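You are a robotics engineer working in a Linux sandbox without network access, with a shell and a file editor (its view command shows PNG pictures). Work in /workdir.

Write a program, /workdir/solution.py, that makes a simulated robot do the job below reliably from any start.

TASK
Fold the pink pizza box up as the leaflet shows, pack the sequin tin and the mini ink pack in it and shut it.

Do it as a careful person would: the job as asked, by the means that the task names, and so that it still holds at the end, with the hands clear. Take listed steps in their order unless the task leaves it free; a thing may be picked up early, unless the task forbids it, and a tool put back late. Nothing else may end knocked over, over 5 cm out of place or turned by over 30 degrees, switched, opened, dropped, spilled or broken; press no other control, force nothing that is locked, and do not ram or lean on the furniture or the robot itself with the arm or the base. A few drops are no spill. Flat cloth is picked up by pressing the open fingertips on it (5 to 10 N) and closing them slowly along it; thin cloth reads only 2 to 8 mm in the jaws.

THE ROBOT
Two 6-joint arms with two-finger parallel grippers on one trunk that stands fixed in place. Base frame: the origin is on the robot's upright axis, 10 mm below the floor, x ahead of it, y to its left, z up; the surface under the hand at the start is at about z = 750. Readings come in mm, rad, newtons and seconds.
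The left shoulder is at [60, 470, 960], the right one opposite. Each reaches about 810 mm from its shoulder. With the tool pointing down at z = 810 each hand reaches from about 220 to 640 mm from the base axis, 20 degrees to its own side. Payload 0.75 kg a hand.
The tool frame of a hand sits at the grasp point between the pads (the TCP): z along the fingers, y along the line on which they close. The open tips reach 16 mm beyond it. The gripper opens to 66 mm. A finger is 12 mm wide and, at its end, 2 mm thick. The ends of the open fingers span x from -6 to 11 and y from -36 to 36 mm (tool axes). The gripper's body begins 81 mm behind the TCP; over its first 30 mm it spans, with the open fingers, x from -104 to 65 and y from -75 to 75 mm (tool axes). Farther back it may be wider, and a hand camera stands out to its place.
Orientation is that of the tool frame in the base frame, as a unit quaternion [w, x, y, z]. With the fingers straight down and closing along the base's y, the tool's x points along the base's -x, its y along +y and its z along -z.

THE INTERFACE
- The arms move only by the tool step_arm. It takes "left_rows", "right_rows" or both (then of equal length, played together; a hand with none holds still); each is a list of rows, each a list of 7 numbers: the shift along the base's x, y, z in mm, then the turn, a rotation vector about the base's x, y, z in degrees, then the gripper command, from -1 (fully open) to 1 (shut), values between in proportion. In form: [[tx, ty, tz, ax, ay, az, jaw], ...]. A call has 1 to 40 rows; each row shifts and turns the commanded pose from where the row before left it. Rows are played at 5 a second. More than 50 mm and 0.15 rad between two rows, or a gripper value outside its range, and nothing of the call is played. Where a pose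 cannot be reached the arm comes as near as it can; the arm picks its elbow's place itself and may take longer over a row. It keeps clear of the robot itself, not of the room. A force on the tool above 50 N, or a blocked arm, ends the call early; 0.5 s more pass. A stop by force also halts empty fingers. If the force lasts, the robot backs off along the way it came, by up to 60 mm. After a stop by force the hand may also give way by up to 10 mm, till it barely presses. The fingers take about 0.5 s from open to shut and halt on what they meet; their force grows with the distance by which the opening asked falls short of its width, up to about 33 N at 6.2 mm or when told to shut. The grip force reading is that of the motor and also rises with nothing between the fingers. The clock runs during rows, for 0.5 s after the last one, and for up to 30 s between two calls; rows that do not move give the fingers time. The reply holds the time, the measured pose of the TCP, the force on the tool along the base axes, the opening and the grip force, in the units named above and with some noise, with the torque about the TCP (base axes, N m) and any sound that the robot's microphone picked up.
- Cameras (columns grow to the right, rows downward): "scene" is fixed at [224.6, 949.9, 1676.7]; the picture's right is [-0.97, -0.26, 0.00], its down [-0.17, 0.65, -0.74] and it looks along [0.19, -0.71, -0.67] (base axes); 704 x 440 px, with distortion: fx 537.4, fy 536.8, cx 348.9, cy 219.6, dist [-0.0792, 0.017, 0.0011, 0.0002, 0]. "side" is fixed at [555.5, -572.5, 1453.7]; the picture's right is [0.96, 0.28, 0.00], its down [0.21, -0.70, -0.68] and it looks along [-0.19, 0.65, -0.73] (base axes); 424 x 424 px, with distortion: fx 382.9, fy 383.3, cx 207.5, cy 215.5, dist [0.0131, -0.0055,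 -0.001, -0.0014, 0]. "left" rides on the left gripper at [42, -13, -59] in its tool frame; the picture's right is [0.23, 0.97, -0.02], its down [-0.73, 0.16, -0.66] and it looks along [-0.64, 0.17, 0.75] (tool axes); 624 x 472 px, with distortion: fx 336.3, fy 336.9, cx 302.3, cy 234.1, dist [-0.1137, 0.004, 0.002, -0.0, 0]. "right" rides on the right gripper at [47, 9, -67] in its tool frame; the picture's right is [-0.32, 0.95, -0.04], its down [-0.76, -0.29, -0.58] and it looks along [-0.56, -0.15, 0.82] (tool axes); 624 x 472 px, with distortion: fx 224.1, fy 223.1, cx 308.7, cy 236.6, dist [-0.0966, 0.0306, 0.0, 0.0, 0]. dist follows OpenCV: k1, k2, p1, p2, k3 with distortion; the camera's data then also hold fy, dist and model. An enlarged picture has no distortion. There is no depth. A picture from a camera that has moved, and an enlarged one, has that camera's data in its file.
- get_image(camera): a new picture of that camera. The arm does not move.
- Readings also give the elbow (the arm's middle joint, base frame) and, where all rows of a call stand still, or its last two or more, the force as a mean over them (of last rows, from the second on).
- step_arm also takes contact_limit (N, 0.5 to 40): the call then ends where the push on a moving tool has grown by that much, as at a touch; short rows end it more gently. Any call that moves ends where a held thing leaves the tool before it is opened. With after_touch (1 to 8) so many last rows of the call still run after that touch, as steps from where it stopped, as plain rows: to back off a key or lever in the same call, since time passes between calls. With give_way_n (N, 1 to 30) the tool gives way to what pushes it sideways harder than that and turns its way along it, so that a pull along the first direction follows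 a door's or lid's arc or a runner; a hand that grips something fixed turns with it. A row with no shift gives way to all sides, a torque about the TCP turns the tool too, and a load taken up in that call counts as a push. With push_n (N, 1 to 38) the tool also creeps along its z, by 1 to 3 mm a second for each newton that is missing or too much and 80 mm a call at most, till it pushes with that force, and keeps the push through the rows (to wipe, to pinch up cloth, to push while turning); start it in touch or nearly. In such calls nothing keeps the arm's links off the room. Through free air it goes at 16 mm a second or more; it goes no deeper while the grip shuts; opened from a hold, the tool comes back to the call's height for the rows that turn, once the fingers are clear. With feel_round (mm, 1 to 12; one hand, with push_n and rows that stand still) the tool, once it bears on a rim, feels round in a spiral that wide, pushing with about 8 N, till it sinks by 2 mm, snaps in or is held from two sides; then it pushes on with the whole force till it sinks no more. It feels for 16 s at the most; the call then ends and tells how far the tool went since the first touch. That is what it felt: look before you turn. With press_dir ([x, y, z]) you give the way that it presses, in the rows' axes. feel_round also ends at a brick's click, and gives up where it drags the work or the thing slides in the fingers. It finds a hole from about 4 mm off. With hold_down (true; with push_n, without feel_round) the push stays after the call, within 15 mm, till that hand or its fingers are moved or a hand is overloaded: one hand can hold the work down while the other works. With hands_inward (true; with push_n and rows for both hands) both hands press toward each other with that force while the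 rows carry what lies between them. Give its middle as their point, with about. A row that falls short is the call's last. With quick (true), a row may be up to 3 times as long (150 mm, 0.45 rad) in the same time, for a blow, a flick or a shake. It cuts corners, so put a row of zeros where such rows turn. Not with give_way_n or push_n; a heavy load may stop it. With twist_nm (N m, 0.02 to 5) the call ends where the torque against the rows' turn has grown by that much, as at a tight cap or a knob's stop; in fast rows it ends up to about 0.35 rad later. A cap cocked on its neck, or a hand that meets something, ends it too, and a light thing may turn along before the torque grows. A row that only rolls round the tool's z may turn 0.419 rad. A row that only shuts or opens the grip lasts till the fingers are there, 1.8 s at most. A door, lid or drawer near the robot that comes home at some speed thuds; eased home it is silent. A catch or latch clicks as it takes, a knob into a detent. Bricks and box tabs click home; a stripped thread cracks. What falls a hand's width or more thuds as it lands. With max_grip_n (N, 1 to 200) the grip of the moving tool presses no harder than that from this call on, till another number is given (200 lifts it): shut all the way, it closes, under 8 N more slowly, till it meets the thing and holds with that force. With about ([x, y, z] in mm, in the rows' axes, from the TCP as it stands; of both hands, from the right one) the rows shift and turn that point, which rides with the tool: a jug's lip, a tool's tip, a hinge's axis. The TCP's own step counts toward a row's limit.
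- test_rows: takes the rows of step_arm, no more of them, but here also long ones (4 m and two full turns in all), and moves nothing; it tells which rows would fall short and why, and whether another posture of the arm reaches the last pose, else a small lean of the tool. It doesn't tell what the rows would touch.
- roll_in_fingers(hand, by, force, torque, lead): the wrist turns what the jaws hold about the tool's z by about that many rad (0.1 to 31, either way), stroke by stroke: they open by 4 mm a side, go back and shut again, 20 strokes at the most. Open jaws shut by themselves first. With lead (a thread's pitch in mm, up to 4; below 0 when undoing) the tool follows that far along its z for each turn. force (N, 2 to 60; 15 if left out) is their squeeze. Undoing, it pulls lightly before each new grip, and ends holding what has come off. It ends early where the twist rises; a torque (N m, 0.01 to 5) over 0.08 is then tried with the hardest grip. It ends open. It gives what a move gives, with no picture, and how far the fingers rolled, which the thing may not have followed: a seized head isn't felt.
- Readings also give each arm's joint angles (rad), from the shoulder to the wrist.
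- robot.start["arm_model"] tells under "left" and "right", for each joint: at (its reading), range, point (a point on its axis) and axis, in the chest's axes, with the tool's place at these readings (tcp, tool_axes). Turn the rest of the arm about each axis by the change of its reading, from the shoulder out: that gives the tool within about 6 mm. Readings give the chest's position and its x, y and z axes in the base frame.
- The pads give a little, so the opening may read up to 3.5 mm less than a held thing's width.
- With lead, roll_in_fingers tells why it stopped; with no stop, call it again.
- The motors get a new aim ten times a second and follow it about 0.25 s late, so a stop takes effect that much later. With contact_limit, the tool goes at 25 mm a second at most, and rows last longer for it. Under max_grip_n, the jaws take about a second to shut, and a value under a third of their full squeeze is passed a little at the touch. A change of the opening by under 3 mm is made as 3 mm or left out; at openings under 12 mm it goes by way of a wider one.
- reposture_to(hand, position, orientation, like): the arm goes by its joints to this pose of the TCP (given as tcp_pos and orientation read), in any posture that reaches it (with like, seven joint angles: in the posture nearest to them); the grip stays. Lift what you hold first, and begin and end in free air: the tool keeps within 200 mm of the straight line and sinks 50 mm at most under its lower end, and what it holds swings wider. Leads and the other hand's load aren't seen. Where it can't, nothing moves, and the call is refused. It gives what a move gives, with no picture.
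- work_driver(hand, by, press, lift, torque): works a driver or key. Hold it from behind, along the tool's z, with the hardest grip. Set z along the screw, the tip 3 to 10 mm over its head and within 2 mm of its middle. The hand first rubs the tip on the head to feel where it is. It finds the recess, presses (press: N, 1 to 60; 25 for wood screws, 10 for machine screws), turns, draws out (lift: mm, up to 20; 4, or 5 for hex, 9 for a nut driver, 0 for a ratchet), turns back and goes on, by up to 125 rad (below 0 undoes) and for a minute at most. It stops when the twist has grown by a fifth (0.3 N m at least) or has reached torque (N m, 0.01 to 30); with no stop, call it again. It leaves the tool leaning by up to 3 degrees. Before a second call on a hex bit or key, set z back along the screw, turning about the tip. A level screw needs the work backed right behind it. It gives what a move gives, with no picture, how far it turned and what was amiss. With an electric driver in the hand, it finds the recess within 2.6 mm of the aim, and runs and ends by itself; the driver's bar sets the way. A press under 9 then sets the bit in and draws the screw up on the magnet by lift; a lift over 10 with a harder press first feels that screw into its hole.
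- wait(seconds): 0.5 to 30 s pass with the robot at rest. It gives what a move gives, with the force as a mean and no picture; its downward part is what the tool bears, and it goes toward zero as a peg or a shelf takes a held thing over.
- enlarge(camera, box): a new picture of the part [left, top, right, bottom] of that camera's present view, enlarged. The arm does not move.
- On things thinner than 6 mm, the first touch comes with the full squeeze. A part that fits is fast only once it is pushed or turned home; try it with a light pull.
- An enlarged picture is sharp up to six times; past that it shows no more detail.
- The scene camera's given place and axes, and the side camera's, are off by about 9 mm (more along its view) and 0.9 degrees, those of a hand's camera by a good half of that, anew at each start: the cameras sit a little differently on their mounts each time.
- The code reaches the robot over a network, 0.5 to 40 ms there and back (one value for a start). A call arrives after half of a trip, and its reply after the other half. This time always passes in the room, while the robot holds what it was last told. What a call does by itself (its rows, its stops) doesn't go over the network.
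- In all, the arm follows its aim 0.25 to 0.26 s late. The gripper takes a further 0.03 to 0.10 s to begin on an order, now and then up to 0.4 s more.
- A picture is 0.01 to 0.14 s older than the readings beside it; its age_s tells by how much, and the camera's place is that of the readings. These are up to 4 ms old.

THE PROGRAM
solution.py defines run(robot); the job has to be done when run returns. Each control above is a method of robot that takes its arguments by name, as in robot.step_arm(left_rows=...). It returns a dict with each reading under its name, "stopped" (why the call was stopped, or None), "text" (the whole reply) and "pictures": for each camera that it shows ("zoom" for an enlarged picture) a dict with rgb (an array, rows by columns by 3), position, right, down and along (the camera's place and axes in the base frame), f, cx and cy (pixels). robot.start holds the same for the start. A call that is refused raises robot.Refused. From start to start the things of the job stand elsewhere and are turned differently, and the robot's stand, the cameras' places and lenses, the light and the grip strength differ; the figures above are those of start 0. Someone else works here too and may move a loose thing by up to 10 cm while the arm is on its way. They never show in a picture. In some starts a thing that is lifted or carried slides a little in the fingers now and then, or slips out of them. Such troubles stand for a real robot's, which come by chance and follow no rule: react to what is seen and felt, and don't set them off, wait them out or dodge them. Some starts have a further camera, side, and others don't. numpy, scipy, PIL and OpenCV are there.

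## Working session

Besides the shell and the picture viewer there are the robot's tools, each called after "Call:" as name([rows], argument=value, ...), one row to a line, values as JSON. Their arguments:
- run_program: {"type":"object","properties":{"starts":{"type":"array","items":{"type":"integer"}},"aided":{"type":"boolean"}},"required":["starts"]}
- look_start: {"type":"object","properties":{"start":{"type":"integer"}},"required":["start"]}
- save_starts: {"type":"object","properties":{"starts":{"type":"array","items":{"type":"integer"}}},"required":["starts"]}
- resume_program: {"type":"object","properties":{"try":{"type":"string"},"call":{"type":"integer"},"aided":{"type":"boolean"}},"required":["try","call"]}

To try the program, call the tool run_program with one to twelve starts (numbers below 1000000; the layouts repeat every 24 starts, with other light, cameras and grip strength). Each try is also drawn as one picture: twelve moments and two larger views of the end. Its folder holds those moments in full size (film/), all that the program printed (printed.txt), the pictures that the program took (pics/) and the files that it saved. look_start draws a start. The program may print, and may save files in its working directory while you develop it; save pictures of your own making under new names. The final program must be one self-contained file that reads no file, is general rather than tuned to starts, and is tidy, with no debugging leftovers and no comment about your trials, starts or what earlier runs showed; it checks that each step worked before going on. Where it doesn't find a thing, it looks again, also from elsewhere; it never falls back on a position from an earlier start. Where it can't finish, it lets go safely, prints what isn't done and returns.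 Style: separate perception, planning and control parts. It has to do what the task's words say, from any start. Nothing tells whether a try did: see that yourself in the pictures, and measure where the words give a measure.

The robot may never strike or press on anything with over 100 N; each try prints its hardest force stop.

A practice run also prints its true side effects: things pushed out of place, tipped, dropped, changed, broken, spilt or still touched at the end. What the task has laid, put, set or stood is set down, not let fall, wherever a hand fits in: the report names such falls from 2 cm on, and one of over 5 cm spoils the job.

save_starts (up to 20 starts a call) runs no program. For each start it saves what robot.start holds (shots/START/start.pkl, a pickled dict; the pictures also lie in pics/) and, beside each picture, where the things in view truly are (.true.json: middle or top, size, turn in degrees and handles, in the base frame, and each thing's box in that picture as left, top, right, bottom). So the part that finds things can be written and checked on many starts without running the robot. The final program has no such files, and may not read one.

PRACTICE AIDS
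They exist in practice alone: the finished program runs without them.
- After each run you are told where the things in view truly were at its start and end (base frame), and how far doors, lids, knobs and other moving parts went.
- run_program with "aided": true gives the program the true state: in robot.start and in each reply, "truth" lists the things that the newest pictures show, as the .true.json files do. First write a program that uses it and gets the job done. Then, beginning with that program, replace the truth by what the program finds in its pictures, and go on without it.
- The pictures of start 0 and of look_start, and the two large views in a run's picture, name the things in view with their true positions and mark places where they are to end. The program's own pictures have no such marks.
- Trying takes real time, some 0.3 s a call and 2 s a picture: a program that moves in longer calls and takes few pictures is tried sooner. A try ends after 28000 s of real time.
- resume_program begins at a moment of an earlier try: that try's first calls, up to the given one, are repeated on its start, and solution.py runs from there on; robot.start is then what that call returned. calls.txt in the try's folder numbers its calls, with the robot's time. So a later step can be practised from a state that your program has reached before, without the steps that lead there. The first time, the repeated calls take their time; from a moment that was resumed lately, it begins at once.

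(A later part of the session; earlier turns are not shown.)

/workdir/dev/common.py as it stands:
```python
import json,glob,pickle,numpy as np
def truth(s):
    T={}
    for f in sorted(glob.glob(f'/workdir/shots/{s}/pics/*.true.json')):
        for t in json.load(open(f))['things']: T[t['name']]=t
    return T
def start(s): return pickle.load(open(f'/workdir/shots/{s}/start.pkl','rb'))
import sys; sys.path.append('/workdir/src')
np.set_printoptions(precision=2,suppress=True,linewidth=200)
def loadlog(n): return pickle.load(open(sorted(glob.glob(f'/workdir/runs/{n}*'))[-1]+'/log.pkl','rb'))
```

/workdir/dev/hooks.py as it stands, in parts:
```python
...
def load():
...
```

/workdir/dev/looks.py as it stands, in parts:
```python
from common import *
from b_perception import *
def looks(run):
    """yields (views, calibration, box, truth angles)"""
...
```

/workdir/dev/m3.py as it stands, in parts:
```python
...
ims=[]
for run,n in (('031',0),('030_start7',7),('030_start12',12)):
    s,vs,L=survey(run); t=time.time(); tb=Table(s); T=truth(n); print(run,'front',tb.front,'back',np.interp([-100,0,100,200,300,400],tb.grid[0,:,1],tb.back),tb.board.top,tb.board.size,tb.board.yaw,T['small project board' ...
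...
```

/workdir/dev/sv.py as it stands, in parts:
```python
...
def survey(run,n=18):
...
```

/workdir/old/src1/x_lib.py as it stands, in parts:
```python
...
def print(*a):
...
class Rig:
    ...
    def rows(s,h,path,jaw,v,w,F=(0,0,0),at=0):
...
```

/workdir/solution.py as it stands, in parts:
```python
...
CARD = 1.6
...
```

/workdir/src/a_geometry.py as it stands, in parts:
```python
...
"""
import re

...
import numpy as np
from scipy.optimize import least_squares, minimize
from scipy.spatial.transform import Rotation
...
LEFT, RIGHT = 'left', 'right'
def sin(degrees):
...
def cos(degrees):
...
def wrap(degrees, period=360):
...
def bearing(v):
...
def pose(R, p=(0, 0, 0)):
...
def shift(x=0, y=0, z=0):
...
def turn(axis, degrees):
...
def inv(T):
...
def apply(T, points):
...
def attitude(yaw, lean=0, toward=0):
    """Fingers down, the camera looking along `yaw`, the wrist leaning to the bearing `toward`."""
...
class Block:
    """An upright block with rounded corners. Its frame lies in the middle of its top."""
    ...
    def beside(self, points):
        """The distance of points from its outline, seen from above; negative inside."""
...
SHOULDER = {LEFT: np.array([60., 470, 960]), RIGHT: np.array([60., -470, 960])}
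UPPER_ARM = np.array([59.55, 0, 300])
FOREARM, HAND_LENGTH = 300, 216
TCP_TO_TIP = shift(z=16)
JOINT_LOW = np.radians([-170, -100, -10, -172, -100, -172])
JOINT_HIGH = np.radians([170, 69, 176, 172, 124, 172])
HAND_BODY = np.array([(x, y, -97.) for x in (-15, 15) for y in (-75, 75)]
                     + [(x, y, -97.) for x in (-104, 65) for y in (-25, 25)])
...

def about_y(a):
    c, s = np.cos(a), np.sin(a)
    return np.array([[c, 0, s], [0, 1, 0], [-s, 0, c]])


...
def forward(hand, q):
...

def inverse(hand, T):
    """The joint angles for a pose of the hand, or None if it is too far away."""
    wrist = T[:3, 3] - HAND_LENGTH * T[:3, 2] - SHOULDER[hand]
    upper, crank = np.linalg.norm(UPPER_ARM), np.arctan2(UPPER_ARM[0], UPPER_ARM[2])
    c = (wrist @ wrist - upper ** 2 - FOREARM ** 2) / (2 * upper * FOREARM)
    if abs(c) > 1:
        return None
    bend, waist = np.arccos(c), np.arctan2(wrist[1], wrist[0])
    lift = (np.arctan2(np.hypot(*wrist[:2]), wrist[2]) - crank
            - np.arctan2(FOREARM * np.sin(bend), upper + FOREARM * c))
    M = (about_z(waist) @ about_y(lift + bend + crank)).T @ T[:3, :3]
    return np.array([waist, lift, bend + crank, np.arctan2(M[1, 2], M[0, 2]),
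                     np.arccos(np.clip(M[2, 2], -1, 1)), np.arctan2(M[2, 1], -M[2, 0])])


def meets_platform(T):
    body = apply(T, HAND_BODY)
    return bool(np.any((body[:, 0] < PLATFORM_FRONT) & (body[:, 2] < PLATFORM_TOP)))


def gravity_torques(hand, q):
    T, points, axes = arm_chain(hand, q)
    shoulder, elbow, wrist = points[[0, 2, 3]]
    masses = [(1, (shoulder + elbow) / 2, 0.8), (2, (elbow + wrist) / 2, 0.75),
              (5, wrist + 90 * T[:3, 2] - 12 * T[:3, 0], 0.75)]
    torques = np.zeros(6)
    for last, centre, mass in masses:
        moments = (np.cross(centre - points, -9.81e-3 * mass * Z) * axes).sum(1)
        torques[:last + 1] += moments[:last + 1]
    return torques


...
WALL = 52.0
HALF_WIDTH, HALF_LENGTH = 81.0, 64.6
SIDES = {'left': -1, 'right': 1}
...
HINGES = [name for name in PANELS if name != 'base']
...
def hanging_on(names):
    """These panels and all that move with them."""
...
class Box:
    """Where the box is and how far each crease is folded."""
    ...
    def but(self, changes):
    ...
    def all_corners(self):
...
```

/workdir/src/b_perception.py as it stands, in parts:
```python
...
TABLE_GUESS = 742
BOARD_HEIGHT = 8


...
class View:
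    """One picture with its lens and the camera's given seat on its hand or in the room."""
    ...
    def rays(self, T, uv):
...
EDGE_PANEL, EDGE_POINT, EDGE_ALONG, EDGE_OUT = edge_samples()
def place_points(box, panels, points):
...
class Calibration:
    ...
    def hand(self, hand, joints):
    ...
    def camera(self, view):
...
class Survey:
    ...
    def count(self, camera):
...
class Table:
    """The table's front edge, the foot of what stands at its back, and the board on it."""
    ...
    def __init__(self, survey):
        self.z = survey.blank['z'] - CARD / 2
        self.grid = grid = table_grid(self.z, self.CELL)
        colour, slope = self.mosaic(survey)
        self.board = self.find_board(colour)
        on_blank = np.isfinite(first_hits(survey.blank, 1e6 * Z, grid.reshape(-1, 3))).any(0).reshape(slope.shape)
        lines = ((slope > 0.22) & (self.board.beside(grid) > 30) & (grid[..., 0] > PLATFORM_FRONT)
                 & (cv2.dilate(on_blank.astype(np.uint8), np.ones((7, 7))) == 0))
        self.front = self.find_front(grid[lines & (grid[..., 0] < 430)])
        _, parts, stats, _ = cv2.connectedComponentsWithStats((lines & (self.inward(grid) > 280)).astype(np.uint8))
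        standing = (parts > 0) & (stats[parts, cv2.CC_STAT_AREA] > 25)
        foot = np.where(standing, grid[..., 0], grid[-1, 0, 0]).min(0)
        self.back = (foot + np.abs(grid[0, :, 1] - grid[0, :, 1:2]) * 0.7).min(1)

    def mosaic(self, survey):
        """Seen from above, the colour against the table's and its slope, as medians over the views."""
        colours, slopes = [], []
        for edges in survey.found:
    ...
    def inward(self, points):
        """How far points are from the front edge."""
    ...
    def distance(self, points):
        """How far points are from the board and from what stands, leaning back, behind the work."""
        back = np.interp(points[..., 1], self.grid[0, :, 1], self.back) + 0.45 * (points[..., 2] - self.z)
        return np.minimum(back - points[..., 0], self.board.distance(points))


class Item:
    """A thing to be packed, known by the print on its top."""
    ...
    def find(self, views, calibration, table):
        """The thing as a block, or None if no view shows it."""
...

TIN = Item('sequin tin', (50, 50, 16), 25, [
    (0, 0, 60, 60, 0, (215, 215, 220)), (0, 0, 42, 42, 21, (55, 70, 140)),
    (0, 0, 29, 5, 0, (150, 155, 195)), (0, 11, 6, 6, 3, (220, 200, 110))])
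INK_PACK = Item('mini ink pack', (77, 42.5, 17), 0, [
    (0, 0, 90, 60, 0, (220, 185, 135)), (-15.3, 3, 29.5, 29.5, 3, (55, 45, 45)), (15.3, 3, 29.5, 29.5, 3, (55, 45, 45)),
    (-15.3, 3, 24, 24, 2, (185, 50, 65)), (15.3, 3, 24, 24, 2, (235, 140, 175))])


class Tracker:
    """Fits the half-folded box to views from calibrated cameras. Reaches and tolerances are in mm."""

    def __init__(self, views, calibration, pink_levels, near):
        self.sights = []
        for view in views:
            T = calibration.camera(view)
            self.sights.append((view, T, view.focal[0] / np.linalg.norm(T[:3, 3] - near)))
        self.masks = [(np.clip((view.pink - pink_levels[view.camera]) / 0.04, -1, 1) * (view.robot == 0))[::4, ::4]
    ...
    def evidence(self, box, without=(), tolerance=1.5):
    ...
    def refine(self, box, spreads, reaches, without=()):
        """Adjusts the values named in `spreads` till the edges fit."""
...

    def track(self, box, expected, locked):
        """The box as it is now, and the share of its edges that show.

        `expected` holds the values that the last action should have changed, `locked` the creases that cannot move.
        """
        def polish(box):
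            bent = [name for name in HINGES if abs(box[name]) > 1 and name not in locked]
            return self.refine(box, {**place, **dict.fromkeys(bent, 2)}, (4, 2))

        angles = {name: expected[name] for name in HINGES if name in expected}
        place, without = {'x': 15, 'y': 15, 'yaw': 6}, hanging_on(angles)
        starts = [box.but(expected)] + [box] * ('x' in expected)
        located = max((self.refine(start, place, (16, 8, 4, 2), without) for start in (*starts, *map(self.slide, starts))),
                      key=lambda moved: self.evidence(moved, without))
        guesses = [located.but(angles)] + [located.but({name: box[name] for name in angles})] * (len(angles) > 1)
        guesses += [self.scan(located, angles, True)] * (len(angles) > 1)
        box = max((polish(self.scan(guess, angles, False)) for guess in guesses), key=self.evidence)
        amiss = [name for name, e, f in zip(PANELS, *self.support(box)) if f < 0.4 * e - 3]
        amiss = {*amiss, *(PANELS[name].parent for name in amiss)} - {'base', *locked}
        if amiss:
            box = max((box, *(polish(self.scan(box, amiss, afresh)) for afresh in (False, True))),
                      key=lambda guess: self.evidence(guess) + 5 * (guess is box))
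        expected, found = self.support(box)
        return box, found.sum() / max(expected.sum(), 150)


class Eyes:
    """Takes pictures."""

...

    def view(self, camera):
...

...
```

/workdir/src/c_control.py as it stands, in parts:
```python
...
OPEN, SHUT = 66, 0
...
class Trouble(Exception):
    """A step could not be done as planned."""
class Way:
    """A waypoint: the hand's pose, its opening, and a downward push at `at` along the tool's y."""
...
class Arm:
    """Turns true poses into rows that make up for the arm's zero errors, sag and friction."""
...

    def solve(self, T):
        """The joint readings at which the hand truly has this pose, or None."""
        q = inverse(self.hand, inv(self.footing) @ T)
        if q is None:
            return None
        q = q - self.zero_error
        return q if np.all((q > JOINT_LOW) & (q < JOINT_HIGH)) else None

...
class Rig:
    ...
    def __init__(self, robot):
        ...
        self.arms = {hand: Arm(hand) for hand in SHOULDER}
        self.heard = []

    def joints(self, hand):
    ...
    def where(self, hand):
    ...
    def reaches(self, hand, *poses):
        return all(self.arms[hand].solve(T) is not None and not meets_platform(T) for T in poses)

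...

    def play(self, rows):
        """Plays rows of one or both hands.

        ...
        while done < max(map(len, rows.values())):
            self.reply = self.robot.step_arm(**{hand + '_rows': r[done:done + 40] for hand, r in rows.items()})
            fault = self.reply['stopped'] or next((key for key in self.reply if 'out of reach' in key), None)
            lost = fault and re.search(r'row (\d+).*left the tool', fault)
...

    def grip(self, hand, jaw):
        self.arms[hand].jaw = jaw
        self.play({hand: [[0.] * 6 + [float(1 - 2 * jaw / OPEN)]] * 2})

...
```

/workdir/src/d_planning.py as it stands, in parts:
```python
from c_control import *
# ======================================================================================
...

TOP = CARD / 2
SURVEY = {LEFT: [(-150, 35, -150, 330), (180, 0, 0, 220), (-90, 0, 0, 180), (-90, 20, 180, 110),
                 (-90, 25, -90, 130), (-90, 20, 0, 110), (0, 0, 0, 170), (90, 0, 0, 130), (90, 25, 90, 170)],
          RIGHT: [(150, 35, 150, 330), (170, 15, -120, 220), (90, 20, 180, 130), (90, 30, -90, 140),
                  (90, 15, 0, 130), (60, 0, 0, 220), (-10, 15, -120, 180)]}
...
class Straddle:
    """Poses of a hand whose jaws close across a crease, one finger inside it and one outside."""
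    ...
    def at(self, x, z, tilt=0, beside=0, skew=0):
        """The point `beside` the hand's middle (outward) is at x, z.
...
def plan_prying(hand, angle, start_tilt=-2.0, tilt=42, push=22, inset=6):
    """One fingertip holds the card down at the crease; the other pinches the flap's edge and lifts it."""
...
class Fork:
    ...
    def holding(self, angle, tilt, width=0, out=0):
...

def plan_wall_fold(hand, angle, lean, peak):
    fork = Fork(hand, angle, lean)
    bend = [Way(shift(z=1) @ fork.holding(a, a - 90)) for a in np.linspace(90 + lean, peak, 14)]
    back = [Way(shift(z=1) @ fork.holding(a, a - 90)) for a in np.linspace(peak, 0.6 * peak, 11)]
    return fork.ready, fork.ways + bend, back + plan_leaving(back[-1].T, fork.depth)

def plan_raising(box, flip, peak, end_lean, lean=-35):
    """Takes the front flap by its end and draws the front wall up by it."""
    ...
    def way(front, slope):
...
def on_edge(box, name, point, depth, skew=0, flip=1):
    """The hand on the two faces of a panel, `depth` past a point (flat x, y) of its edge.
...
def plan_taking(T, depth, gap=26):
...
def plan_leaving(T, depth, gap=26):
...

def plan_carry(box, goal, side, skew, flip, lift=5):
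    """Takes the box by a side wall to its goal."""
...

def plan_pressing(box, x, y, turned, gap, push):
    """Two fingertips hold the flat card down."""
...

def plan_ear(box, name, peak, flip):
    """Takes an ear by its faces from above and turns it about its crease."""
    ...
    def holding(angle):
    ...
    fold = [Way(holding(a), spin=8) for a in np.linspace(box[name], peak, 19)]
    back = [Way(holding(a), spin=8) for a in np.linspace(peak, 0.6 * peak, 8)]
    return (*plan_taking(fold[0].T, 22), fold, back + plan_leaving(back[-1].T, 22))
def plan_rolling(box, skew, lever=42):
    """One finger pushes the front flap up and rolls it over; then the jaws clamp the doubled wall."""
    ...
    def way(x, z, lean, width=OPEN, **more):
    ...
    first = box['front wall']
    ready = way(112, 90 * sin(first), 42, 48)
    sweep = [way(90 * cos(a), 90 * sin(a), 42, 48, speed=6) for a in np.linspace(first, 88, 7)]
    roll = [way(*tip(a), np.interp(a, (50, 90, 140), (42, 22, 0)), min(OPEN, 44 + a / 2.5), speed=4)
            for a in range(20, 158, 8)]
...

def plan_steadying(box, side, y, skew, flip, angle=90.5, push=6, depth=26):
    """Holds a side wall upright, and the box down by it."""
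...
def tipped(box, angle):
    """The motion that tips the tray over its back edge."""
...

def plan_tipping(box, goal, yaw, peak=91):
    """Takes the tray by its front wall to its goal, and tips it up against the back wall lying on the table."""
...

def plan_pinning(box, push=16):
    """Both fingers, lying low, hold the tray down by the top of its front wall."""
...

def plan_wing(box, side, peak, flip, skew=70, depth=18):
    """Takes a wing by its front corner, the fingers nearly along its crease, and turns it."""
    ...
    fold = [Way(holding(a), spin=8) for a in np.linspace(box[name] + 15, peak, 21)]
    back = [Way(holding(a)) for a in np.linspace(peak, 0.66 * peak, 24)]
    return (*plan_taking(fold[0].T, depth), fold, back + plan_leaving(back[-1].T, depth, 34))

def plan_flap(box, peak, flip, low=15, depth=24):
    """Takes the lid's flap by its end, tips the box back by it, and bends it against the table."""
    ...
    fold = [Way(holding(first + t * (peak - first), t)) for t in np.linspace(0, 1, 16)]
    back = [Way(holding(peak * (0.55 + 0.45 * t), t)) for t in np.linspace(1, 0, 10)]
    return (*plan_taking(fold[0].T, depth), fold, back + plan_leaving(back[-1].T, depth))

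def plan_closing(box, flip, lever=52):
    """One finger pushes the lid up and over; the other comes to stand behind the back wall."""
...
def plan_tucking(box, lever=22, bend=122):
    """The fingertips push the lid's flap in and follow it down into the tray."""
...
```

```bash
cd /workdir && python - <<'E'
p='src/a_geometry.py'; s=open(p).read()
a=s.index("HAND_BODY = np.array"); b=s.index("def about_y(a)")
s=s[:a]+'''HAND_BODY = np.array([(x, s * y, z) for s in (-1, 1) for x, y, z in (
    (-15, 75, -97), (15, 75, -97), (-104, 25, -100), (68, 28, -72), (68, 28, -100), (-30, 35, -190), (30, 35, -190))], float)
PLATFORM_FRONT, PLATFORM_TOP = 183, 848


'''+s[b:]
s=s.replace("[-170, -100, -10,","[-170, -100, 22,")
a=s.index("def inverse(hand, T)"); b=s.index("def gravity_torques")
s=s[:a]+'''def inverse(hand, T):
    """The joint angles for poses of the hand. For a pose too far away, the elbow is beyond its limit."""
    x, y, z = np.moveaxis(T[..., :3, 3] - HAND_LENGTH * T[..., :3, 2] - SHOULDER[hand], -1, 0)
    upper, crank = np.linalg.norm(UPPER_ARM), np.arctan2(UPPER_ARM[0], UPPER_ARM[2])
    c = (x * x + y * y + z * z - upper ** 2 - FOREARM ** 2) / (2 * upper * FOREARM)
    bend, waist = np.arccos(np.clip(c, -1, 1)) - np.maximum(c - 1, 0), np.arctan2(y, x)
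    lift = np.arctan2(np.hypot(x, y), z) - crank - np.arctan2(FOREARM * np.sin(bend), upper + FOREARM * c)
    fore = Rotation.from_euler('ZY', np.stack([waist, lift + bend + crank], -1).reshape(-1, 2)).as_matrix()
    M = fore.swapaxes(1, 2).reshape(T[..., :3, :3].shape) @ T[..., :3, :3]
    return np.stack([waist, lift, bend + crank, np.arctan2(M[..., 1, 2], M[..., 0, 2]),
                     np.arccos(np.clip(M[..., 2, 2], -1, 1)), np.arctan2(M[..., 2, 1], -M[..., 2, 0])], -1)


def hand_outline(jaw):
    """Points on the outside of the tapering fingers and of the hand's body."""
    return np.r_[[(x, s * (jaw / 2 + 2 + back / 4), -back) for back in (0, 12, 25, 40, 55, 75) for s in (-1, 1)
                  for x in (-4.3 - 0.21 * back, 7.7 + min(0.51 * back, 22))], HAND_BODY]


'''+s[b:]
open(p,'w').write(s)

p='src/b_perception.py'; s=open(p).read()
a=s.index("TIN = Item("); b=s.index("class Tracker:")
s=s[:a]+'''TIN = Item('sequin tin', (50, 50, 16), 25, [
    (0, 0, 60, 60, 0, (215, 215, 220)), (0, 0, 42.5, 42.5, 21.2, (65, 78, 140)),
    (0, 0.7, 29, 5, 0, (155, 160, 195)), (0, 12, 7, 7, 3.5, (220, 200, 130))])
INK_PACK = Item('mini ink pack', (77, 42.5, 17), 0, [
    (0, 0, 90, 60, 0, (220, 185, 135)), (-15.3, 3.6, 29, 29, 3, (70, 58, 58)), (15.3, 3.6, 29, 29, 3, (70, 58, 58)),
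    (-15.3, 3.6, 24, 24, 2, (185, 60, 75)), (15.3, 3.6, 24, 24, 2, (235, 140, 175))])
ITEMS = (TIN, INK_PACK)


'''+s[b:]
s=s.replace('''        foot = np.where(standing, grid[..., 0], grid[-1, 0, 0]).min(0)
        self.back = (foot + np.abs(grid[0, :, 1] - grid[0, :, 1:2]) * 0.7).min(1)
''','''        foot = np.where(standing, grid[..., 0], grid[-1, 0, 0]).min(0)
        behind = np.abs(grid[..., 0] - foot - 45) < 25
        paper = (colour[..., 2] * behind).sum(0) > 0
        self.leaflet, self.tubs = ((np.where(kind, foot, 1e3) + np.abs(grid[0, :, 1] - grid[0, :, 1:2])).min(1)
                                   for kind in (True, binary_opening(~paper, np.ones(15))))
''')
s=s.replace('''        """How far points are from the board and from what stands, leaning back, behind the work."""
        back = np.interp(points[..., 1], self.grid[0, :, 1], self.back) + 0.45 * (points[..., 2] - self.z)
        return np.minimum(back - points[..., 0], self.board.distance(points))
''','''        """How far points are from the board, from the leaflet, which leans back, and from the tubs."""
        leaflet, tubs = (np.interp(points[..., 1], self.grid[0, :, 1], foot) - points[..., 0]
                         for foot in (self.leaflet, self.tubs))
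        height = points[..., 2] - self.z
        return np.minimum.reduce([leaflet + LEAFLET_SLOPE * height, self.board.distance(points),
                                  np.maximum(tubs - 0.15 * height, height - TUB_HEIGHT)])
''')
s=s.replace("BOARD_HEIGHT = 8\n","BOARD_HEIGHT, TUB_HEIGHT, LEAFLET_SLOPE = 8, 110, 0.55\n")
s=s.replace('''    def track(self, box, expected, locked):''','''    def locate(self, starts, without=()):
        """The place that fits best, searched from these."""
        return max((self.refine(start, PLACE_SPREADS, (16, 8, 4, 2), without) for start in (*starts, *map(self.slide, starts))),
                   key=lambda moved: self.evidence(moved, without))

    def has_moved(self, box):
        moved = self.locate([box])
        return (np.abs(moved.all_corners() - box.all_corners()).max() > 8
                and self.evidence(moved) > max(self.evidence(box), 0) + 30)

    def track(self, box, expected, locked):''')
s=s.replace("{**place, **dict.fromkeys(bent, 2)}","{**PLACE_SPREADS, **dict.fromkeys(bent, 2)}")
a=s.index("        place, without = {'x': 15"); b=s.index("        guesses = [located.but(angles)]")
s=s[:a]+"        located = self.locate([box.but(expected)] + [box] * ('x' in expected), hanging_on(angles))\n"+s[b:]
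s=s.replace("BOARD_HEIGHT, TUB","PLACE_SPREADS = {'x': 15, 'y': 15, 'yaw': 6}\nBOARD_HEIGHT, TUB",1)
open(p,'w').write(s)

p='src/c_control.py'; s=open(p).read()
s=s.replace('''        return all(self.arms[hand].solve(T) is not None and not meets_platform(T) for T in poses)''','''        return all(self.arms[hand].solve(T) is not None for T in poses)''')
s=s.replace('''    def solve(self, T):
        """The joint readings at which the hand truly has this pose, or None."""
        q = inverse(self.hand, inv(self.footing) @ T)
        if q is None:
            return None
        q = q - self.zero_error
        return q if''','''    def joints_at(self, T):
        """The joint readings at which the hand truly has these poses."""
        return inverse(self.hand, inv(self.footing) @ T) - self.zero_error

    def solve(self, T):
        q = self.joints_at(T)
        return q if''')
s=s.replace("def play(self, rows):","def play(self, rows, **options):")
s=s.replace("""for hand, r in rows.items()})
            fault =""","""for hand, r in rows.items()}, **options)
            self.clicks += str(self.reply.get('heard')).count('click')
            fault =""")
s=s.replace("        self.heard = []\n","        self.clicks = 0\n")
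s=s.replace('''    def grip(self, hand, jaw):
        self.arms[hand].jaw = jaw
        self.play({hand: [[0.] * 6 + [float(1 - 2 * jaw / OPEN)]] * 2})''','''    def grip(self, hand, jaw, **options):
        self.arms[hand].jaw = jaw
        self.play({hand: [[0.] * 6 + [float(1 - 2 * jaw / OPEN)]] * 2}, **options)''')
open(p,'w').write(s)
E
sed -i 's/^from scipy.optimize import least_squares, minimize/from scipy.ndimage import binary_opening\nfrom scipy.optimize import least_squares, minimize/' src/a_geometry.py
cd dev; cat > m5.py <<'E'
from sv import *
for run,n in (('031',0),('030_start7',7),('030_start12',12)):
    s,vs,L=survey(run); tb=Table(s); print(run,[np.interp(range(-200,601,50),tb.grid[0,:,1],f).astype(int) for f in(tb.leaflet,tb.tubs)])
    if n==0:
        v=View('scene',L[0][2]['pictures']['scene'],L[0][2]); C=s.calibration.camera(v); r=v.rays(C,[(322,196),(323,172)]); o=C[:3,3]
        f=o+r[0]*(tb.z-o[2])/r[0][2]; print(f,o+r[1]*(f[1]-o[1])/r[1][1])
    things={it.name:it.find([vs[2],vs[9],vs[15]],s.calibration,tb) for it in ITEMS}
    pickle.dump((tb,things,s.blank.values),open(f'tb{n}.pkl','wb'))
q=np.array([.3,.2,1.3,.4,1.2,-2]); print(inverse(LEFT,forward(LEFT,q)),inverse(LEFT,np.array([[forward(LEFT,q)]*2]*3)).shape)
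E
python m5.py
```

```text
031 [array([592, 600, 604, 646, 672, 682, 688, 686, 688, 694, 700, 710, 720, 670, 656, 674, 668]), array([592, 600, 604, 646, 696, 746, 796, 846, 896, 870, 820, 770, 720, 670, 656, 674, 668])]
[581.79 -94.85 748.53] [576.33 -94.85 830.04]
030_start7 [array([508, 508, 516, 524, 532, 538, 544, 554, 564, 596, 548, 552, 568, 578, 600, 554, 504]), array([564, 614, 664, 694, 644, 594, 544, 554, 604, 598, 548, 552, 568, 578, 600, 554, 504])]
030_start12 [array([588, 604, 620, 638, 656, 672, 688, 704, 736, 716, 712, 728, 728, 738, 756, 706, 720]), array([700, 750, 800, 850, 900, 894, 844, 794, 744, 716, 728, 778, 828, 806, 756, 706, 720])]
[ 0.3  0.2  1.3  0.4  1.2 -2. ] (3, 2, 6)
```

```bash
cd /workdir && python - <<'E'
p='src/b_perception.py'; s=open(p).read()
s=s.replace('''        behind = np.abs(grid[..., 0] - foot - 45) < 25
        paper = (colour[..., 2] * behind).sum(0) > 0
''','''        paper = ((np.abs(grid[..., 0] - foot - 35) < 23) & (colour[..., 2] > 0)).sum(0) > 2
''').replace("8, 110, 0.55","8, 95, 0.55")
open(p,'w').write(s)

p='src/d_planning.py'; s=open(p).read()
a=s.index("def plan_carry("); b=s.index("def plan_pressing(")
s=s[:a]+'''def slide_between(box, goal, steps=8):
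    """The motions that take the box, step by step, to its goal."""
    start, end = (apply(b.frame, 50 * Y) for b in (box, goal))
    return np.array([shift(*start + t * (end - start)) @ turn(Z, t * wrap(goal['yaw'] - box['yaw'])) @ shift(*-start)
                     for t in np.linspace(0, 1, steps)])


def plan_carry(box, goal, side, skew, flip, lift=5):
    """Takes the box by a side wall to its goal."""
    start = on_edge(box, side + ' side', (SIDES[side] * (HALF_WIDTH + WALL), 20), 26, skew, flip)
    path = slide_between(box, goal) @ start
    ready, take = plan_taking(start, 26)
    carry = [Way(shift(z=lift) @ T, speed=12, spin=4) for T in path]
    return ready, take + carry + [Way(path[-1], speed=6)] + plan_leaving(path[-1], 26)


def plan_drag(box, goal, y, turned, push=14):
    """Slides the flat card to its goal under two fingertips."""
    ready, press = plan_pressing(box, 0, y, turned, OPEN, push)
    path = slide_between(box, goal) @ press[0].T
    return ready, press + [Way(T, push=push, speed=8, spin=3) for T in path] + [Way(shift(z=30) @ path[-1], speed=10)]


def plans_to_move(box, goal):
    walls = [side for side in ('right', 'left') if box[side + ' side'] > 65]
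    if walls:
        return [plan_carry(box, goal, side, skew, flip) for skew in (0, 20, -20) for side in walls for flip in (1, -1)]
    return [plan_drag(box, goal, y, attitude(yaw, lean, yaw))
            for y in (50, 150) for lean in (0, 20, -20) for yaw in (-90, 90, 0, 180)]


'''+s[b:]
s=s.replace("def plan_ear(box, name, peak, flip):","def plan_ear(box, name, peak, rest, flip):")
s=s.replace("np.linspace(peak, 0.6 * peak, 8)]","np.linspace(peak, rest, 8)]")
s=s.replace("def plan_wall_fold(hand, angle, lean, peak):","def plan_wall_fold(hand, angle, lean, peak, rest):").replace("np.linspace(peak, 0.6 * peak, 11)","np.linspace(peak, rest, 11)")
s=s.replace("def plan_raising(box, flip, peak, end_lean, lean=-35):","def plan_raising(box, flip, peak=65, lean=-35, end_lean=-38):")
s=s.replace('''    ready = way(112, 90 * sin(first), 42, 48)
    sweep = [way(90 * cos(a), 90 * sin(a), 42, 48, speed=6) for a in np.linspace(first, 88, 7)]
''','''    ready = way(112, 90 * sin(first), 42, 24)
    sweep = [way(90 * cos(a), 90 * sin(a), 42, width, speed=6) for a, width in np.linspace((first, 24), (88, 48), 7)]
''')
s=s.replace('''def plan_steadying(box, side, y, skew, flip, angle=90.5, push=6, depth=26):''','''def plan_latching(box, x, flip):
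    """The shut fingers press on top of the doubled front wall, harder and harder."""
    def over(y, z):
        return box.frame @ shift(x, y, z) @ attitude(-15 - 90 * flip, 45, 72)

    press = [Way(over(-64, 57), push=force) for force in range(10, 41, 5)]
    return ([Way(over(20, 80), SHUT)], [Way(over(-64, 66)), Way(over(-64, 57), speed=3)], press,
            [Way(over(-64, 70)), Way(over(30, 90))])


def plan_steadying(box, side, y, skew, flip, angle=90.5, push=6, depth=26):''')
a=s.index("def plan_tipping("); b=s.index("def plan_pinning(")
s=s[:a]+'''def plan_tipping(box, yaw, peak=91):
    """Takes the tray by its front wall and tips it up against the back wall, which lies on the table."""
    start = box.frame @ shift(0, 2.4 - HALF_LENGTH, WALL - 26) @ attitude(yaw)
    tip = [Way(tipped(box, a) @ start, push=3) for a in np.linspace(0, peak, 19)]
    return (*plan_taking(start, 26), tip, [Way(way.T) for way in tip[::-1]] + plan_leaving(start, 26))


'''+s[b:]
s=s.replace("def plan_wing(box, side, peak, flip,","def plan_wing(box, side, peak, rest, flip,").replace("np.linspace(peak, 0.66 * peak, 24)","np.linspace(peak, rest + 10, 24)")
s=s.replace("def plan_flap(box, peak, flip,","def plan_flap(box, peak, rest, flip,").replace("holding(peak * (0.55 + 0.45 * t), t)","holding(rest + t * (peak - rest), t)")
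s=s.replace("def plan_closing(",'''def plan_packing(thing, box, x, yaw, lean, spin, depth=11):
    """Takes a thing, turns it by `spin` on a low way to the tray, lifts it over the front wall and sets it down at x."""
    width, height = thing.size[1:]
    end = box.frame @ shift(x, 4, TOP + height - depth) @ attitude(yaw, lean, yaw)
    start = pose((turn(Z, -spin) @ end)[:3, :3], thing.top - depth * Z)
    low, high = start[:3, 3] + 23 * Z, shift(z=WALL + 10) @ end
    outside = apply(box.frame, np.array([x, -HALF_LENGTH - 65, 0])) * [1, 1, 0] + low * Z
    carry = [Way(pose((turn(Z, t * spin) @ start)[:3, :3], low + t * (outside - low)), speed=15) for t in np.linspace(0, 1, 12)]
    carry += [Way(shift(z=high[2, 3] - low[2]) @ carry[-1].T, speed=12), Way(high, speed=15)]
    down = [Way(shift(z=10) @ end, speed=10), Way(end, push=1, speed=3)]
    leave = [Way(end, width + 9)] * 4 + [Way(high, speed=10)]
    return [Way(shift(z=30) @ start, min(OPEN, width + 16))], [Way(start, speed=6)], carry, down, leave


def plans_to_pack(thing, box, slots):
    for lean in (0, 10, 18, 25, 32):
        for x, yaw in ((x, wrap(yaw + flip)) for yaw in (-90, -105, -120) for flip in (0, 180) for x in slots):
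            spins = np.arange(-360, 360, 20 if thing.rounding else 180) + wrap(box['yaw'] + yaw - thing.yaw, 180)
            for spin in sorted(spins[np.abs(spins) < 220], key=abs):
                yield plan_packing(thing, box, x, yaw, -lean * np.sign(yaw), spin)


def plan_closing(''',1)
s+='''

class Workspace:
    """Judges plans by their margin in mm: to the joints' limits, the robot's platform and what is on the table.

    A step is a hand with the plans that it may choose from, the most liked first.
    """

    ENOUGH, AMPLE = 5, 18

    def __init__(self, arms, table):
        self.arms, self.table, self.things = arms, table, {}

    def free(self, points, blocks=None):
        blocks = self.things.values() if blocks is None else blocks
        return np.minimum.reduce([self.table.distance(points), *(block.distance(points) for block in blocks)])

    def hand_margins(self, hand, plan, motions=np.eye(4)[None], blocks=None):
        ways = [way for part in plan for way in part]
        jaws = np.array(list(accumulate((way.jaw for way in ways), lambda a, b: a if b is None else b)))
        T = motions[:, None] @ np.array([shift(z=60) @ ways[0].T] + [way.T for way in ways])
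        q = self.arms[hand].joints_at(T)
        joints = 120 * np.minimum(q - JOINT_LOW, JOINT_HIGH - q).min((1, 2))
        joints[np.abs(np.diff(q, axis=1)).max((1, 2)) > 2] = -99
        some = np.linspace(0, len(ways) - 1, min(len(ways), 24)).astype(int)
        T, outline = T[:, some + 1], np.array([hand_outline(jaw) for jaw in jaws[some]])
        points = outline @ T[..., :3, :3].swapaxes(2, 3) + T[..., None, :3, 3]
        platform = np.maximum(PLATFORM_FRONT - points[..., 0], -1e3) * -1
        platform = np.maximum(platform, points[..., 2] - PLATFORM_TOP)
        on_table = np.where(points[..., 2] < self.table.z + 3, self.table.inward(points) + 5, np.inf)
        return np.minimum(joints, np.minimum.reduce([self.free(points, blocks), platform, on_table]).min((1, 2)))

    def box_margins(self, box, motions):
        """The card is to be clear of other things, with its base and lid well on the table."""
        def moved(points):
            return points @ motions[:, :3, :3].swapaxes(1, 2) + motions[:, None, :3, 3]

        points = place_points(box, EDGE_PANEL[::5], EDGE_POINT[::5])
        borne = self.table.inward(moved(apply(box.frame, [(0, 0, 0), (0, 180, 0)]))) - (60, 20)
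        return np.minimum(self.free(moved(points)).min(1), borne.min(1))

    def choose(self, hand, plans, blocks=None):
        """The first plan with enough margin, else the one with most; and that margin."""
        best = None, -np.inf
        for plan in plans:
            margin = self.hand_margins(hand, plan, blocks=blocks)[0]
            best = max(best, (plan, margin), key=lambda choice: choice[1])
            if margin > self.ENOUGH:
                break
        return best

    def margins(self, box, steps, motions, floor=-25):
        margins = np.minimum(self.box_margins(box, motions), self.AMPLE)
        for hand, plans in steps:
            left = margins > floor
            margins[left] = np.minimum(margins[left], np.max([self.hand_margins(hand, plan, motions[left]) for plan in plans], 0))
        return margins

    def plan_room(self, box, steps):
        """A better place for the box to do these steps at and a plan to move it there, or None if it may stay."""
        now = self.margins(box, steps, np.eye(4)[None])[0]
        if now > self.ENOUGH:
            return None
        flat = max(box['left side'], box['right side']) < 65
        yaws = wrap(box['yaw'] + np.array([0, -8, 8, -16, 16])) if flat else range(-36, 37, 8)
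        places = np.array([(x, y, yaw) for x in range(290, 500, 12) for y in range(20, 320, 20) for yaw in yaws])
        motions = np.array([shift(x, y, box['z']) @ turn(Z, yaw) for x, y, yaw in places]) @ inv(box.frame)

        def distances(x, y, yaw):
            return np.linalg.norm(np.c_[places[:, :2] - (x, y), 3 * wrap(places[:, 2] - yaw)], axis=1)

        margins = self.margins(box, steps, motions)
        merit = margins - (0.06 if flat else 0.01) * distances(box['x'], box['y'], box['yaw'] * flat)
        best = merit.argmax()
        if margins[best] < now + 4:
            return None
        leeway = min(0, self.box_margins(box, np.eye(4)[None])[0]) - 10
        for place in places[np.argsort(distances(*places[best]) - 8 * margins)[:150]]:
            goal = box.but(zip(('x', 'y', 'yaw'), place))
            if self.box_margins(box, slide_between(box, goal)).min() > leeway:
                plan, margin = self.choose(LEFT, plans_to_move(box, goal))
                if margin > 0:
                    return goal, plan
        return None
'''
s=s.replace('''        platform = np.maximum(PLATFORM_FRONT - points[..., 0], -1e3) * -1
        platform = np.maximum(platform, points[..., 2] - PLATFORM_TOP)
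''','''        platform = np.maximum(points[..., 0] - PLATFORM_FRONT, points[..., 2] - PLATFORM_TOP)
''')
s=s.replace('''

class Workspace:''','''

# ---- The steps of each stage: a hand, and the plans that it may choose from, the most liked first. ----

def straddles(box, name):
    return sorted((Straddle(box, name, flip) for flip in (1, -1)), key=lambda hand: -hand.at(0, 0)[1, 0])


def prying_step(box, name):
    return LEFT, [plan_prying(hand, box[name]) for hand in straddles(box, name)]


def wall_step(box, name, angle, peak, rest):
    leans = {max(angle - 90, min(angle - slope, -10)) for slope in (48, 44)}
    return LEFT, [plan_wall_fold(hand, angle, lean, peak, rest) for lean in sorted(leans) for hand in straddles(box, name)]


def holding_step(box):
    return RIGHT, [plan_pressing(box, 25, -160, attitude(*turned), 4, 13) for turned in ((-30, 44, -90), (-15, 40, -95))]


def ear_step(box, name, peak, rest):
    return LEFT, [plan_ear(box, name, peak, rest, flip) for flip in (1, -1)]


def raising_steps(box):
    return [(LEFT, [plan_pressing(box, 0, 15, attitude(yaw, 38, 90), 4, 14) for yaw in (90, 45, 0)]),
            (RIGHT, [plan_raising(box, flip) for flip in (1, -1)])]


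def rolling_steps(box):
    return [(LEFT, [plan_steadying(box, 'right', 28, 30, flip) for flip in (1, -1)]),
            (RIGHT, [plan_rolling(box, skew) for skew in (24, 30)]), (LEFT, [plan_latching(box, 58, 1)])]


def tipping_step(box):
    return LEFT, [plan_tipping(box, yaw) for yaw in (0, 180)]


def wing_step(box, side, peak, rest):
    return LEFT, [plan_wing(box, side, peak, rest, flip * SIDES[side]) for flip in (1, -1)]


def flap_step(box, peak, rest):
    return LEFT, [plan_flap(box, peak, rest, flip) for flip in (-1, 1)]


def closing_steps(box):
    return [(RIGHT, [plan_pinning(box)]), (LEFT, [plan_closing(box, flip) for flip in (1, -1)]), (RIGHT, [plan_tucking(box)])]


class Workspace:''',1).replace('''what is on the table.

    A step is a hand with the plans that it may choose from, the most liked first.
    """''','''what is on the table."""''')
s=s.replace("from c_control import *","from b_perception import *\nfrom c_control import *")
open(p,'w').write(s)
E
sed -i 's/^import re$/import re\nfrom itertools import accumulate/' src/a_geometry.py
cd dev; python m5.py | cut -c1-250; cat > dry.py <<'E'
from common import *
from d_planning import *
import time
tray={'left side':90,'right side':90,'front wall':90,'wall top':90,'inner wall':90,**{s+e+' ear':90 for s in('left ','right ') for e in ('front','back')}}
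EARS=[n for n in HINGES if 'ear' in n]
def dry(tb,things,box,tag=''):
    W=Workspace({h:Arm(h) for h in SHOULDER},tb); W.things={k:v for k,v in things.items() if v}; out=[]; t0=time.time(); I=np.eye(4)[None]
    def stage(name,steps,after):
        nonlocal box; s=''
        for i in range(3):
            m=W.plan_room(box,steps(box))
            if not m: break
            box=m[0]; s+='>%d,%d,%d'%(box['x'],box['y'],box['yaw'])
        ms=[W.box_margins(box,I)[0]]+[W.choose(*st)[1] for st in steps(box)]
        out.append(name+s+(' !'+','.join('%.0f'%m for m in ms) if min(ms)<5 else '')); box=box.but(after)
    wall=lambda n:lambda b:[prying_step(b,n),wall_step(b,n,22,100,58),wall_step(b,n,49,136,82)]
    for n in sorted(('left side','right side'),key=lambda n:-W.margins(box,wall(n)(box),I,-999)[0]): stage(n[0].upper(),wall(n),{n:82})
    stage('ear',lambda b:[holding_step(b)]+[ear_step(b,n,147,88) for n in EARS],dict.fromkeys(EARS,88))
    stage('pry',lambda b:[prying_step(b,'inner wall')],{'inner wall':19})
    stage('raise',raising_steps,{'front wall':34,'inner wall':7})
    stage('roll',rolling_steps,tray)
    stage('tip',lambda b:[tipping_step(b)],{'back wall':37})
    for s in('right','left'): stage('w'+s[0],lambda b:[wing_step(b,s,152,88)],{s+' lid wing':88})
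    stage('flap',lambda b:[flap_step(b,110,63)],{'lid flap':63})
    stage('shut',closing_steps,{})
    print(tag,' '.join(out),'%.0fs'%(time.time()-t0)); return W,box
if __name__=='__main__':
  for n in sys.argv[1:]:
    tb,things,v=pickle.load(open(f'tb{n}.pkl','rb')); dry(tb,things,Box(v),n)
E
python dry.py 0 7 12
```

```text
031 [array([592, 600, 604, 646, 672, 682, 688, 686, 688, 694, 700, 710, 720, 670, 656, 674, 668]), array([592, 600, 604, 646, 696, 746, 796, 846, 896, 870, 820, 770, 720, 670, 656, 674, 668])]
[581.79 -94.85 748.53] [576.33 -94.85 830.04]
030_start7 [array([508, 508, 516, 524, 532, 538, 544, 554, 564, 596, 548, 552, 568, 578, 600, 554, 504]), array([572, 622, 672, 722, 772, 798, 748, 698, 648, 598, 548, 552, 568, 578, 600, 554, 504])]
030_start12 [array([588, 604, 620, 638, 656, 672, 688, 704, 736, 716, 712, 728, 728, 738, 756, 706, 720]), array([692, 742, 792, 842, 892, 894, 844, 794, 744, 716, 756, 806, 856, 806, 756, 706, 720])]
[ 0.3  0.2  1.3  0.4  1.2 -2. ] (3, 2, 6)
0 L>434,160,5 R>386,180,20 ear pry>386,180,-4 raise roll>362,140,4 tip wr wl>362,140,-12 flap shut 13s
7 L>410,100,-2 !-5,22,-5,2 R>362,140,20 ear>386,180,4 pry raise roll>386,140,12 tip wr wl>398,140,-4 flap shut 13s
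12 L>446,160,17 R>386,260,-4 !-4,47,-0,49 ear>410,260,-4 pry raise roll>410,120,4 tip wr wl flap shut 11s
```

```bash
cd /workdir && python - <<'E'
p='src/d_planning.py'; s=open(p).read()
a=s.index("def plan_packing("); b=s.index("def plan_closing(")
s=s[:a]+'''def tray_walls(box):
    return [Block(box.frame @ turn(Z, yaw) @ shift(inner + 12, 0, WALL), (24, 170))
            for yaw, inner in ((0, 81), (90, 62), (180, 81), (270, 60))]


def plan_setting_down(box, size, x, yaw, lean):
    end = box.frame @ shift(x, 4, TOP + size[2] - GRIP_DEPTH) @ attitude(yaw, lean, yaw)
    high = shift(z=WALL + 10) @ end
    return ([Way(high, size[1])], [Way(shift(z=10) @ end, speed=10), Way(end, push=1, speed=3)],
            [Way(end, min(OPEN, size[1] + 8))] * 4 + [Way(high, speed=10)])


def plan_fetching(thing, box, high, spin):
    """Takes a thing, turns it by `spin` on a low way to the tray, and lifts it over the front wall."""
    start = pose((turn(Z, -spin) @ high)[:3, :3], thing.top - GRIP_DEPTH * Z)
    outside = high[:3, 3] - 135 * box.frame[:3, 1]
    path = np.linspace(start[:3, 3], outside, 12)
    beside_tray = min(wall.beside(path).min() for wall in tray_walls(box)) < 28
    path[:, 2] = outside[2] if beside_tray else start[2, 3] + 25
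    carry = [Way(pose((turn(Z, a) @ start)[:3, :3], point), speed=15) for a, point in zip(np.linspace(0, spin, 12), path)]
    return ([Way(shift(z=35) @ start, min(OPEN, thing.size[1] + 15))], [Way(start, speed=6)], carry,
            [Way(pose(high[:3, :3], outside), speed=12), Way(high, speed=15)])


'''+s[b:]
s=s.replace("TOP = CARD / 2\n","TOP = CARD / 2\nGRIP_DEPTH = 11\nSLOTS = {TIN: 29, INK_PACK: -35}\n")
s=s.replace('''def closing_steps(box):''','''def setting_step(box, size, x):
    return RIGHT, [plan_setting_down(box, size, x, yaw + flip, lean * cos(flip))
                   for lean in (0, 10, 16, 22, 28, 33) for yaw in (-90, -100, -110) for flip in (0, 180)]


def closing_steps(box):''')
a=s.index("    def plan_room(")
s=s[:a]+'''    def rate_places(self, box, steps):
        """Places (x, y, yaw) for the box with their margins for these steps, and their merits given the way there."""
        flat = max(box['left side'], box['right side']) < 65
        yaws = wrap(box['yaw'] + np.array([0, -8, 8, -16, 16])) if flat else range(-36, 37, 8)
        places = np.array([(x, y, yaw) for x in range(290, 500, 12) for y in range(20, 320, 20) for yaw in yaws])
        motions = np.array([shift(x, y, box['z']) @ turn(Z, yaw) for x, y, yaw in places]) @ inv(box.frame)
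        margins = self.margins(box, steps, motions)
        return places, margins, margins - (0.06 if flat else 0.01) * remoteness(places, box['x'], box['y'], box['yaw'] * flat)

    def plan_room(self, box, steps):
        """A better place for the box to do these steps at and a plan to move it there, or None if it may stay."""
        now = self.margins(box, steps, np.eye(4)[None])[0]
        if now > self.ENOUGH:
            return None
        places, margins, merits = self.rate_places(box, steps)
        if margins[merits.argmax()] < now + 4:
            return None
        leeway = min(0, self.box_margins(box, np.eye(4)[None])[0]) - 10
        for place in places[np.argsort(remoteness(places, *places[merits.argmax()]) - 8 * np.maximum(margins, -25))[:200]]:
            goal = box.but(zip(('x', 'y', 'yaw'), place))
            if self.box_margins(box, slide_between(box, goal)).min() > leeway:
                plan, margin = self.choose(LEFT, plans_to_move(box, goal))
                if margin > 0:
                    return goal, plan
        return None

    def plan_packing(self, item, box):
        """The plans to fetch an item and to set it down that have most margin together."""
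        thing, others = self.things[item], [block for other, block in self.things.items() if other is not item]
        best = -10, None, None
        for setting in setting_step(box, thing.size, SLOTS[item])[1]:
            high = setting[0][0].T
            limit = min(self.hand_margins(RIGHT, setting, blocks=others + tray_walls(box))[0], self.ENOUGH)
            spins = np.arange(-360, 361, 15 if thing.rounding else 180) + wrap(bearing(high[:3, 1]) - 90 - thing.yaw, 180)
            if limit > best[0]:
                plans = (plan_fetching(thing, box, high, spin) for spin in sorted(spins, key=abs))
                fetching, margin = self.choose(RIGHT, plans, others)
                best = max(best, (min(margin, limit), fetching, setting), key=lambda choice: choice[0])
        self.last = best[0]
        if best[1] is None:
            raise Trouble(f'the {item.name} is out of reach')
        return best[1:]
'''
s=s.replace("class Workspace:",'''def remoteness(places, x, y, yaw):
    return np.linalg.norm(np.c_[places[:, :2] - (x, y), 3 * wrap(places[:, 2] - yaw)], axis=1)


class Workspace:''')
open(p,'w').write(s)
E
cd dev; cat > p1.py <<'E'
from dry import *
tb,_,_=pickle.load(open('tb12.pkl','rb')); tb.board=Block(shift(),(0,0)); tb.front=(0,0)
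for pl in ((370,140,-8),(398,140,-4),(410,110,0),(385,100,-5)):
  out=[]
  for n in range(24):
    T=truth(n); W=Workspace({h:Arm(h) for h in SHOULDER},tb); box=Box(dict(x=pl[0],y=pl[1],z=tb.z,yaw=pl[2],**tray))
    W.things={it:Block(shift(*T[it.name]['centre'][:2],tb.z+24)@turn(Z,T[it.name]['yaw']),T[it.name]['size'],T[it.name]['size'][0]/2*(it is TIN)) for it in ITEMS}; s=''
    for it in ITEMS:
        try: f,d=W.plan_packing(it,box); s+='%.0f/%.0f '%(W.last,np.degrees(np.arccos(-d[0][0].T[2,2])))
        except Trouble: s+='XX '
        W.things[it]=Block(box.frame@shift(SLOTS[it],4,17),W.things[it].size,W.things[it].rounding)
    out.append(s)
  print(pl,'|'.join(out))
E
time python p1.py
```

```text
(370, 140, -8) 5/33 4/28 |5/33 5/28 |5/33 5/28 |5/33 5/28 |5/33 5/28 |5/33 4/28 |5/33 4/28 |5/33 4/28 |5/33 5/28 |5/33 5/28 |5/33 5/28 |5/33 5/28 |5/33 4/28 |5/33 5/28 |5/33 5/28 |5/33 5/28 |5/33 5/28 |5/33 5/28 |5/33 4/28 |5/33 5/28 |5/33 5/28 |5/33 5/28 |5/33 5/28 |5/33 5/28 
(398, 140, -4) -8/33 4/33 |-7/33 5/33 |-7/33 1/33 |-8/33 5/33 |-7/33 5/33 |-7/33 4/33 |-7/33 4/33 |-8/33 4/33 |-8/33 5/33 |-7/33 5/33 |-7/33 5/33 |-8/33 5/33 |-7/33 4/33 |-7/33 5/33 |-7/33 5/33 |-7/33 5/33 |-7/33 5/33 |-7/33 5/33 |-8/33 4/33 |-7/33 5/33 |-7/33 5/33 |-7/33 5/33 |-7/33 5/33 |-7/33 5/33 
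(410, 110, 0) 5/33 4/28 |5/33 5/28 |5/33 5/28 |5/33 5/28 |5/33 5/28 |5/33 4/28 |5/33 4/28 |5/33 4/28 |5/33 5/28 |5/33 5/28 |5/33 5/28 |5/33 5/28 |5/33 4/28 |5/33 5/28 |5/33 5/28 |5/33 5/28 |5/33 5/28 |5/33 5/28 |5/33 4/28 |5/33 5/28 |5/33 5/28 |5/33 5/28 |5/33 5/28 |5/33 5/28 
(385, 100, -5) 5/28 4/22 |5/28 5/22 |5/28 5/28 |5/28 5/22 |5/28 5/22 |5/28 4/22 |5/28 4/22 |5/28 4/22 |5/28 5/22 |5/28 5/22 |5/28 5/22 |5/28 5/22 |5/28 4/16 |5/28 5/22 |5/28 5/22 |5/28 5/22 |5/28 5/22 |5/28 5/22 |5/28 4/22 |5/28 5/22 |5/28 5/22 |5/28 5/22 |5/28 5/22 |5/28 5/22 
real	0m7.247s
user	0m7.311s
sys	0m0.070s
```

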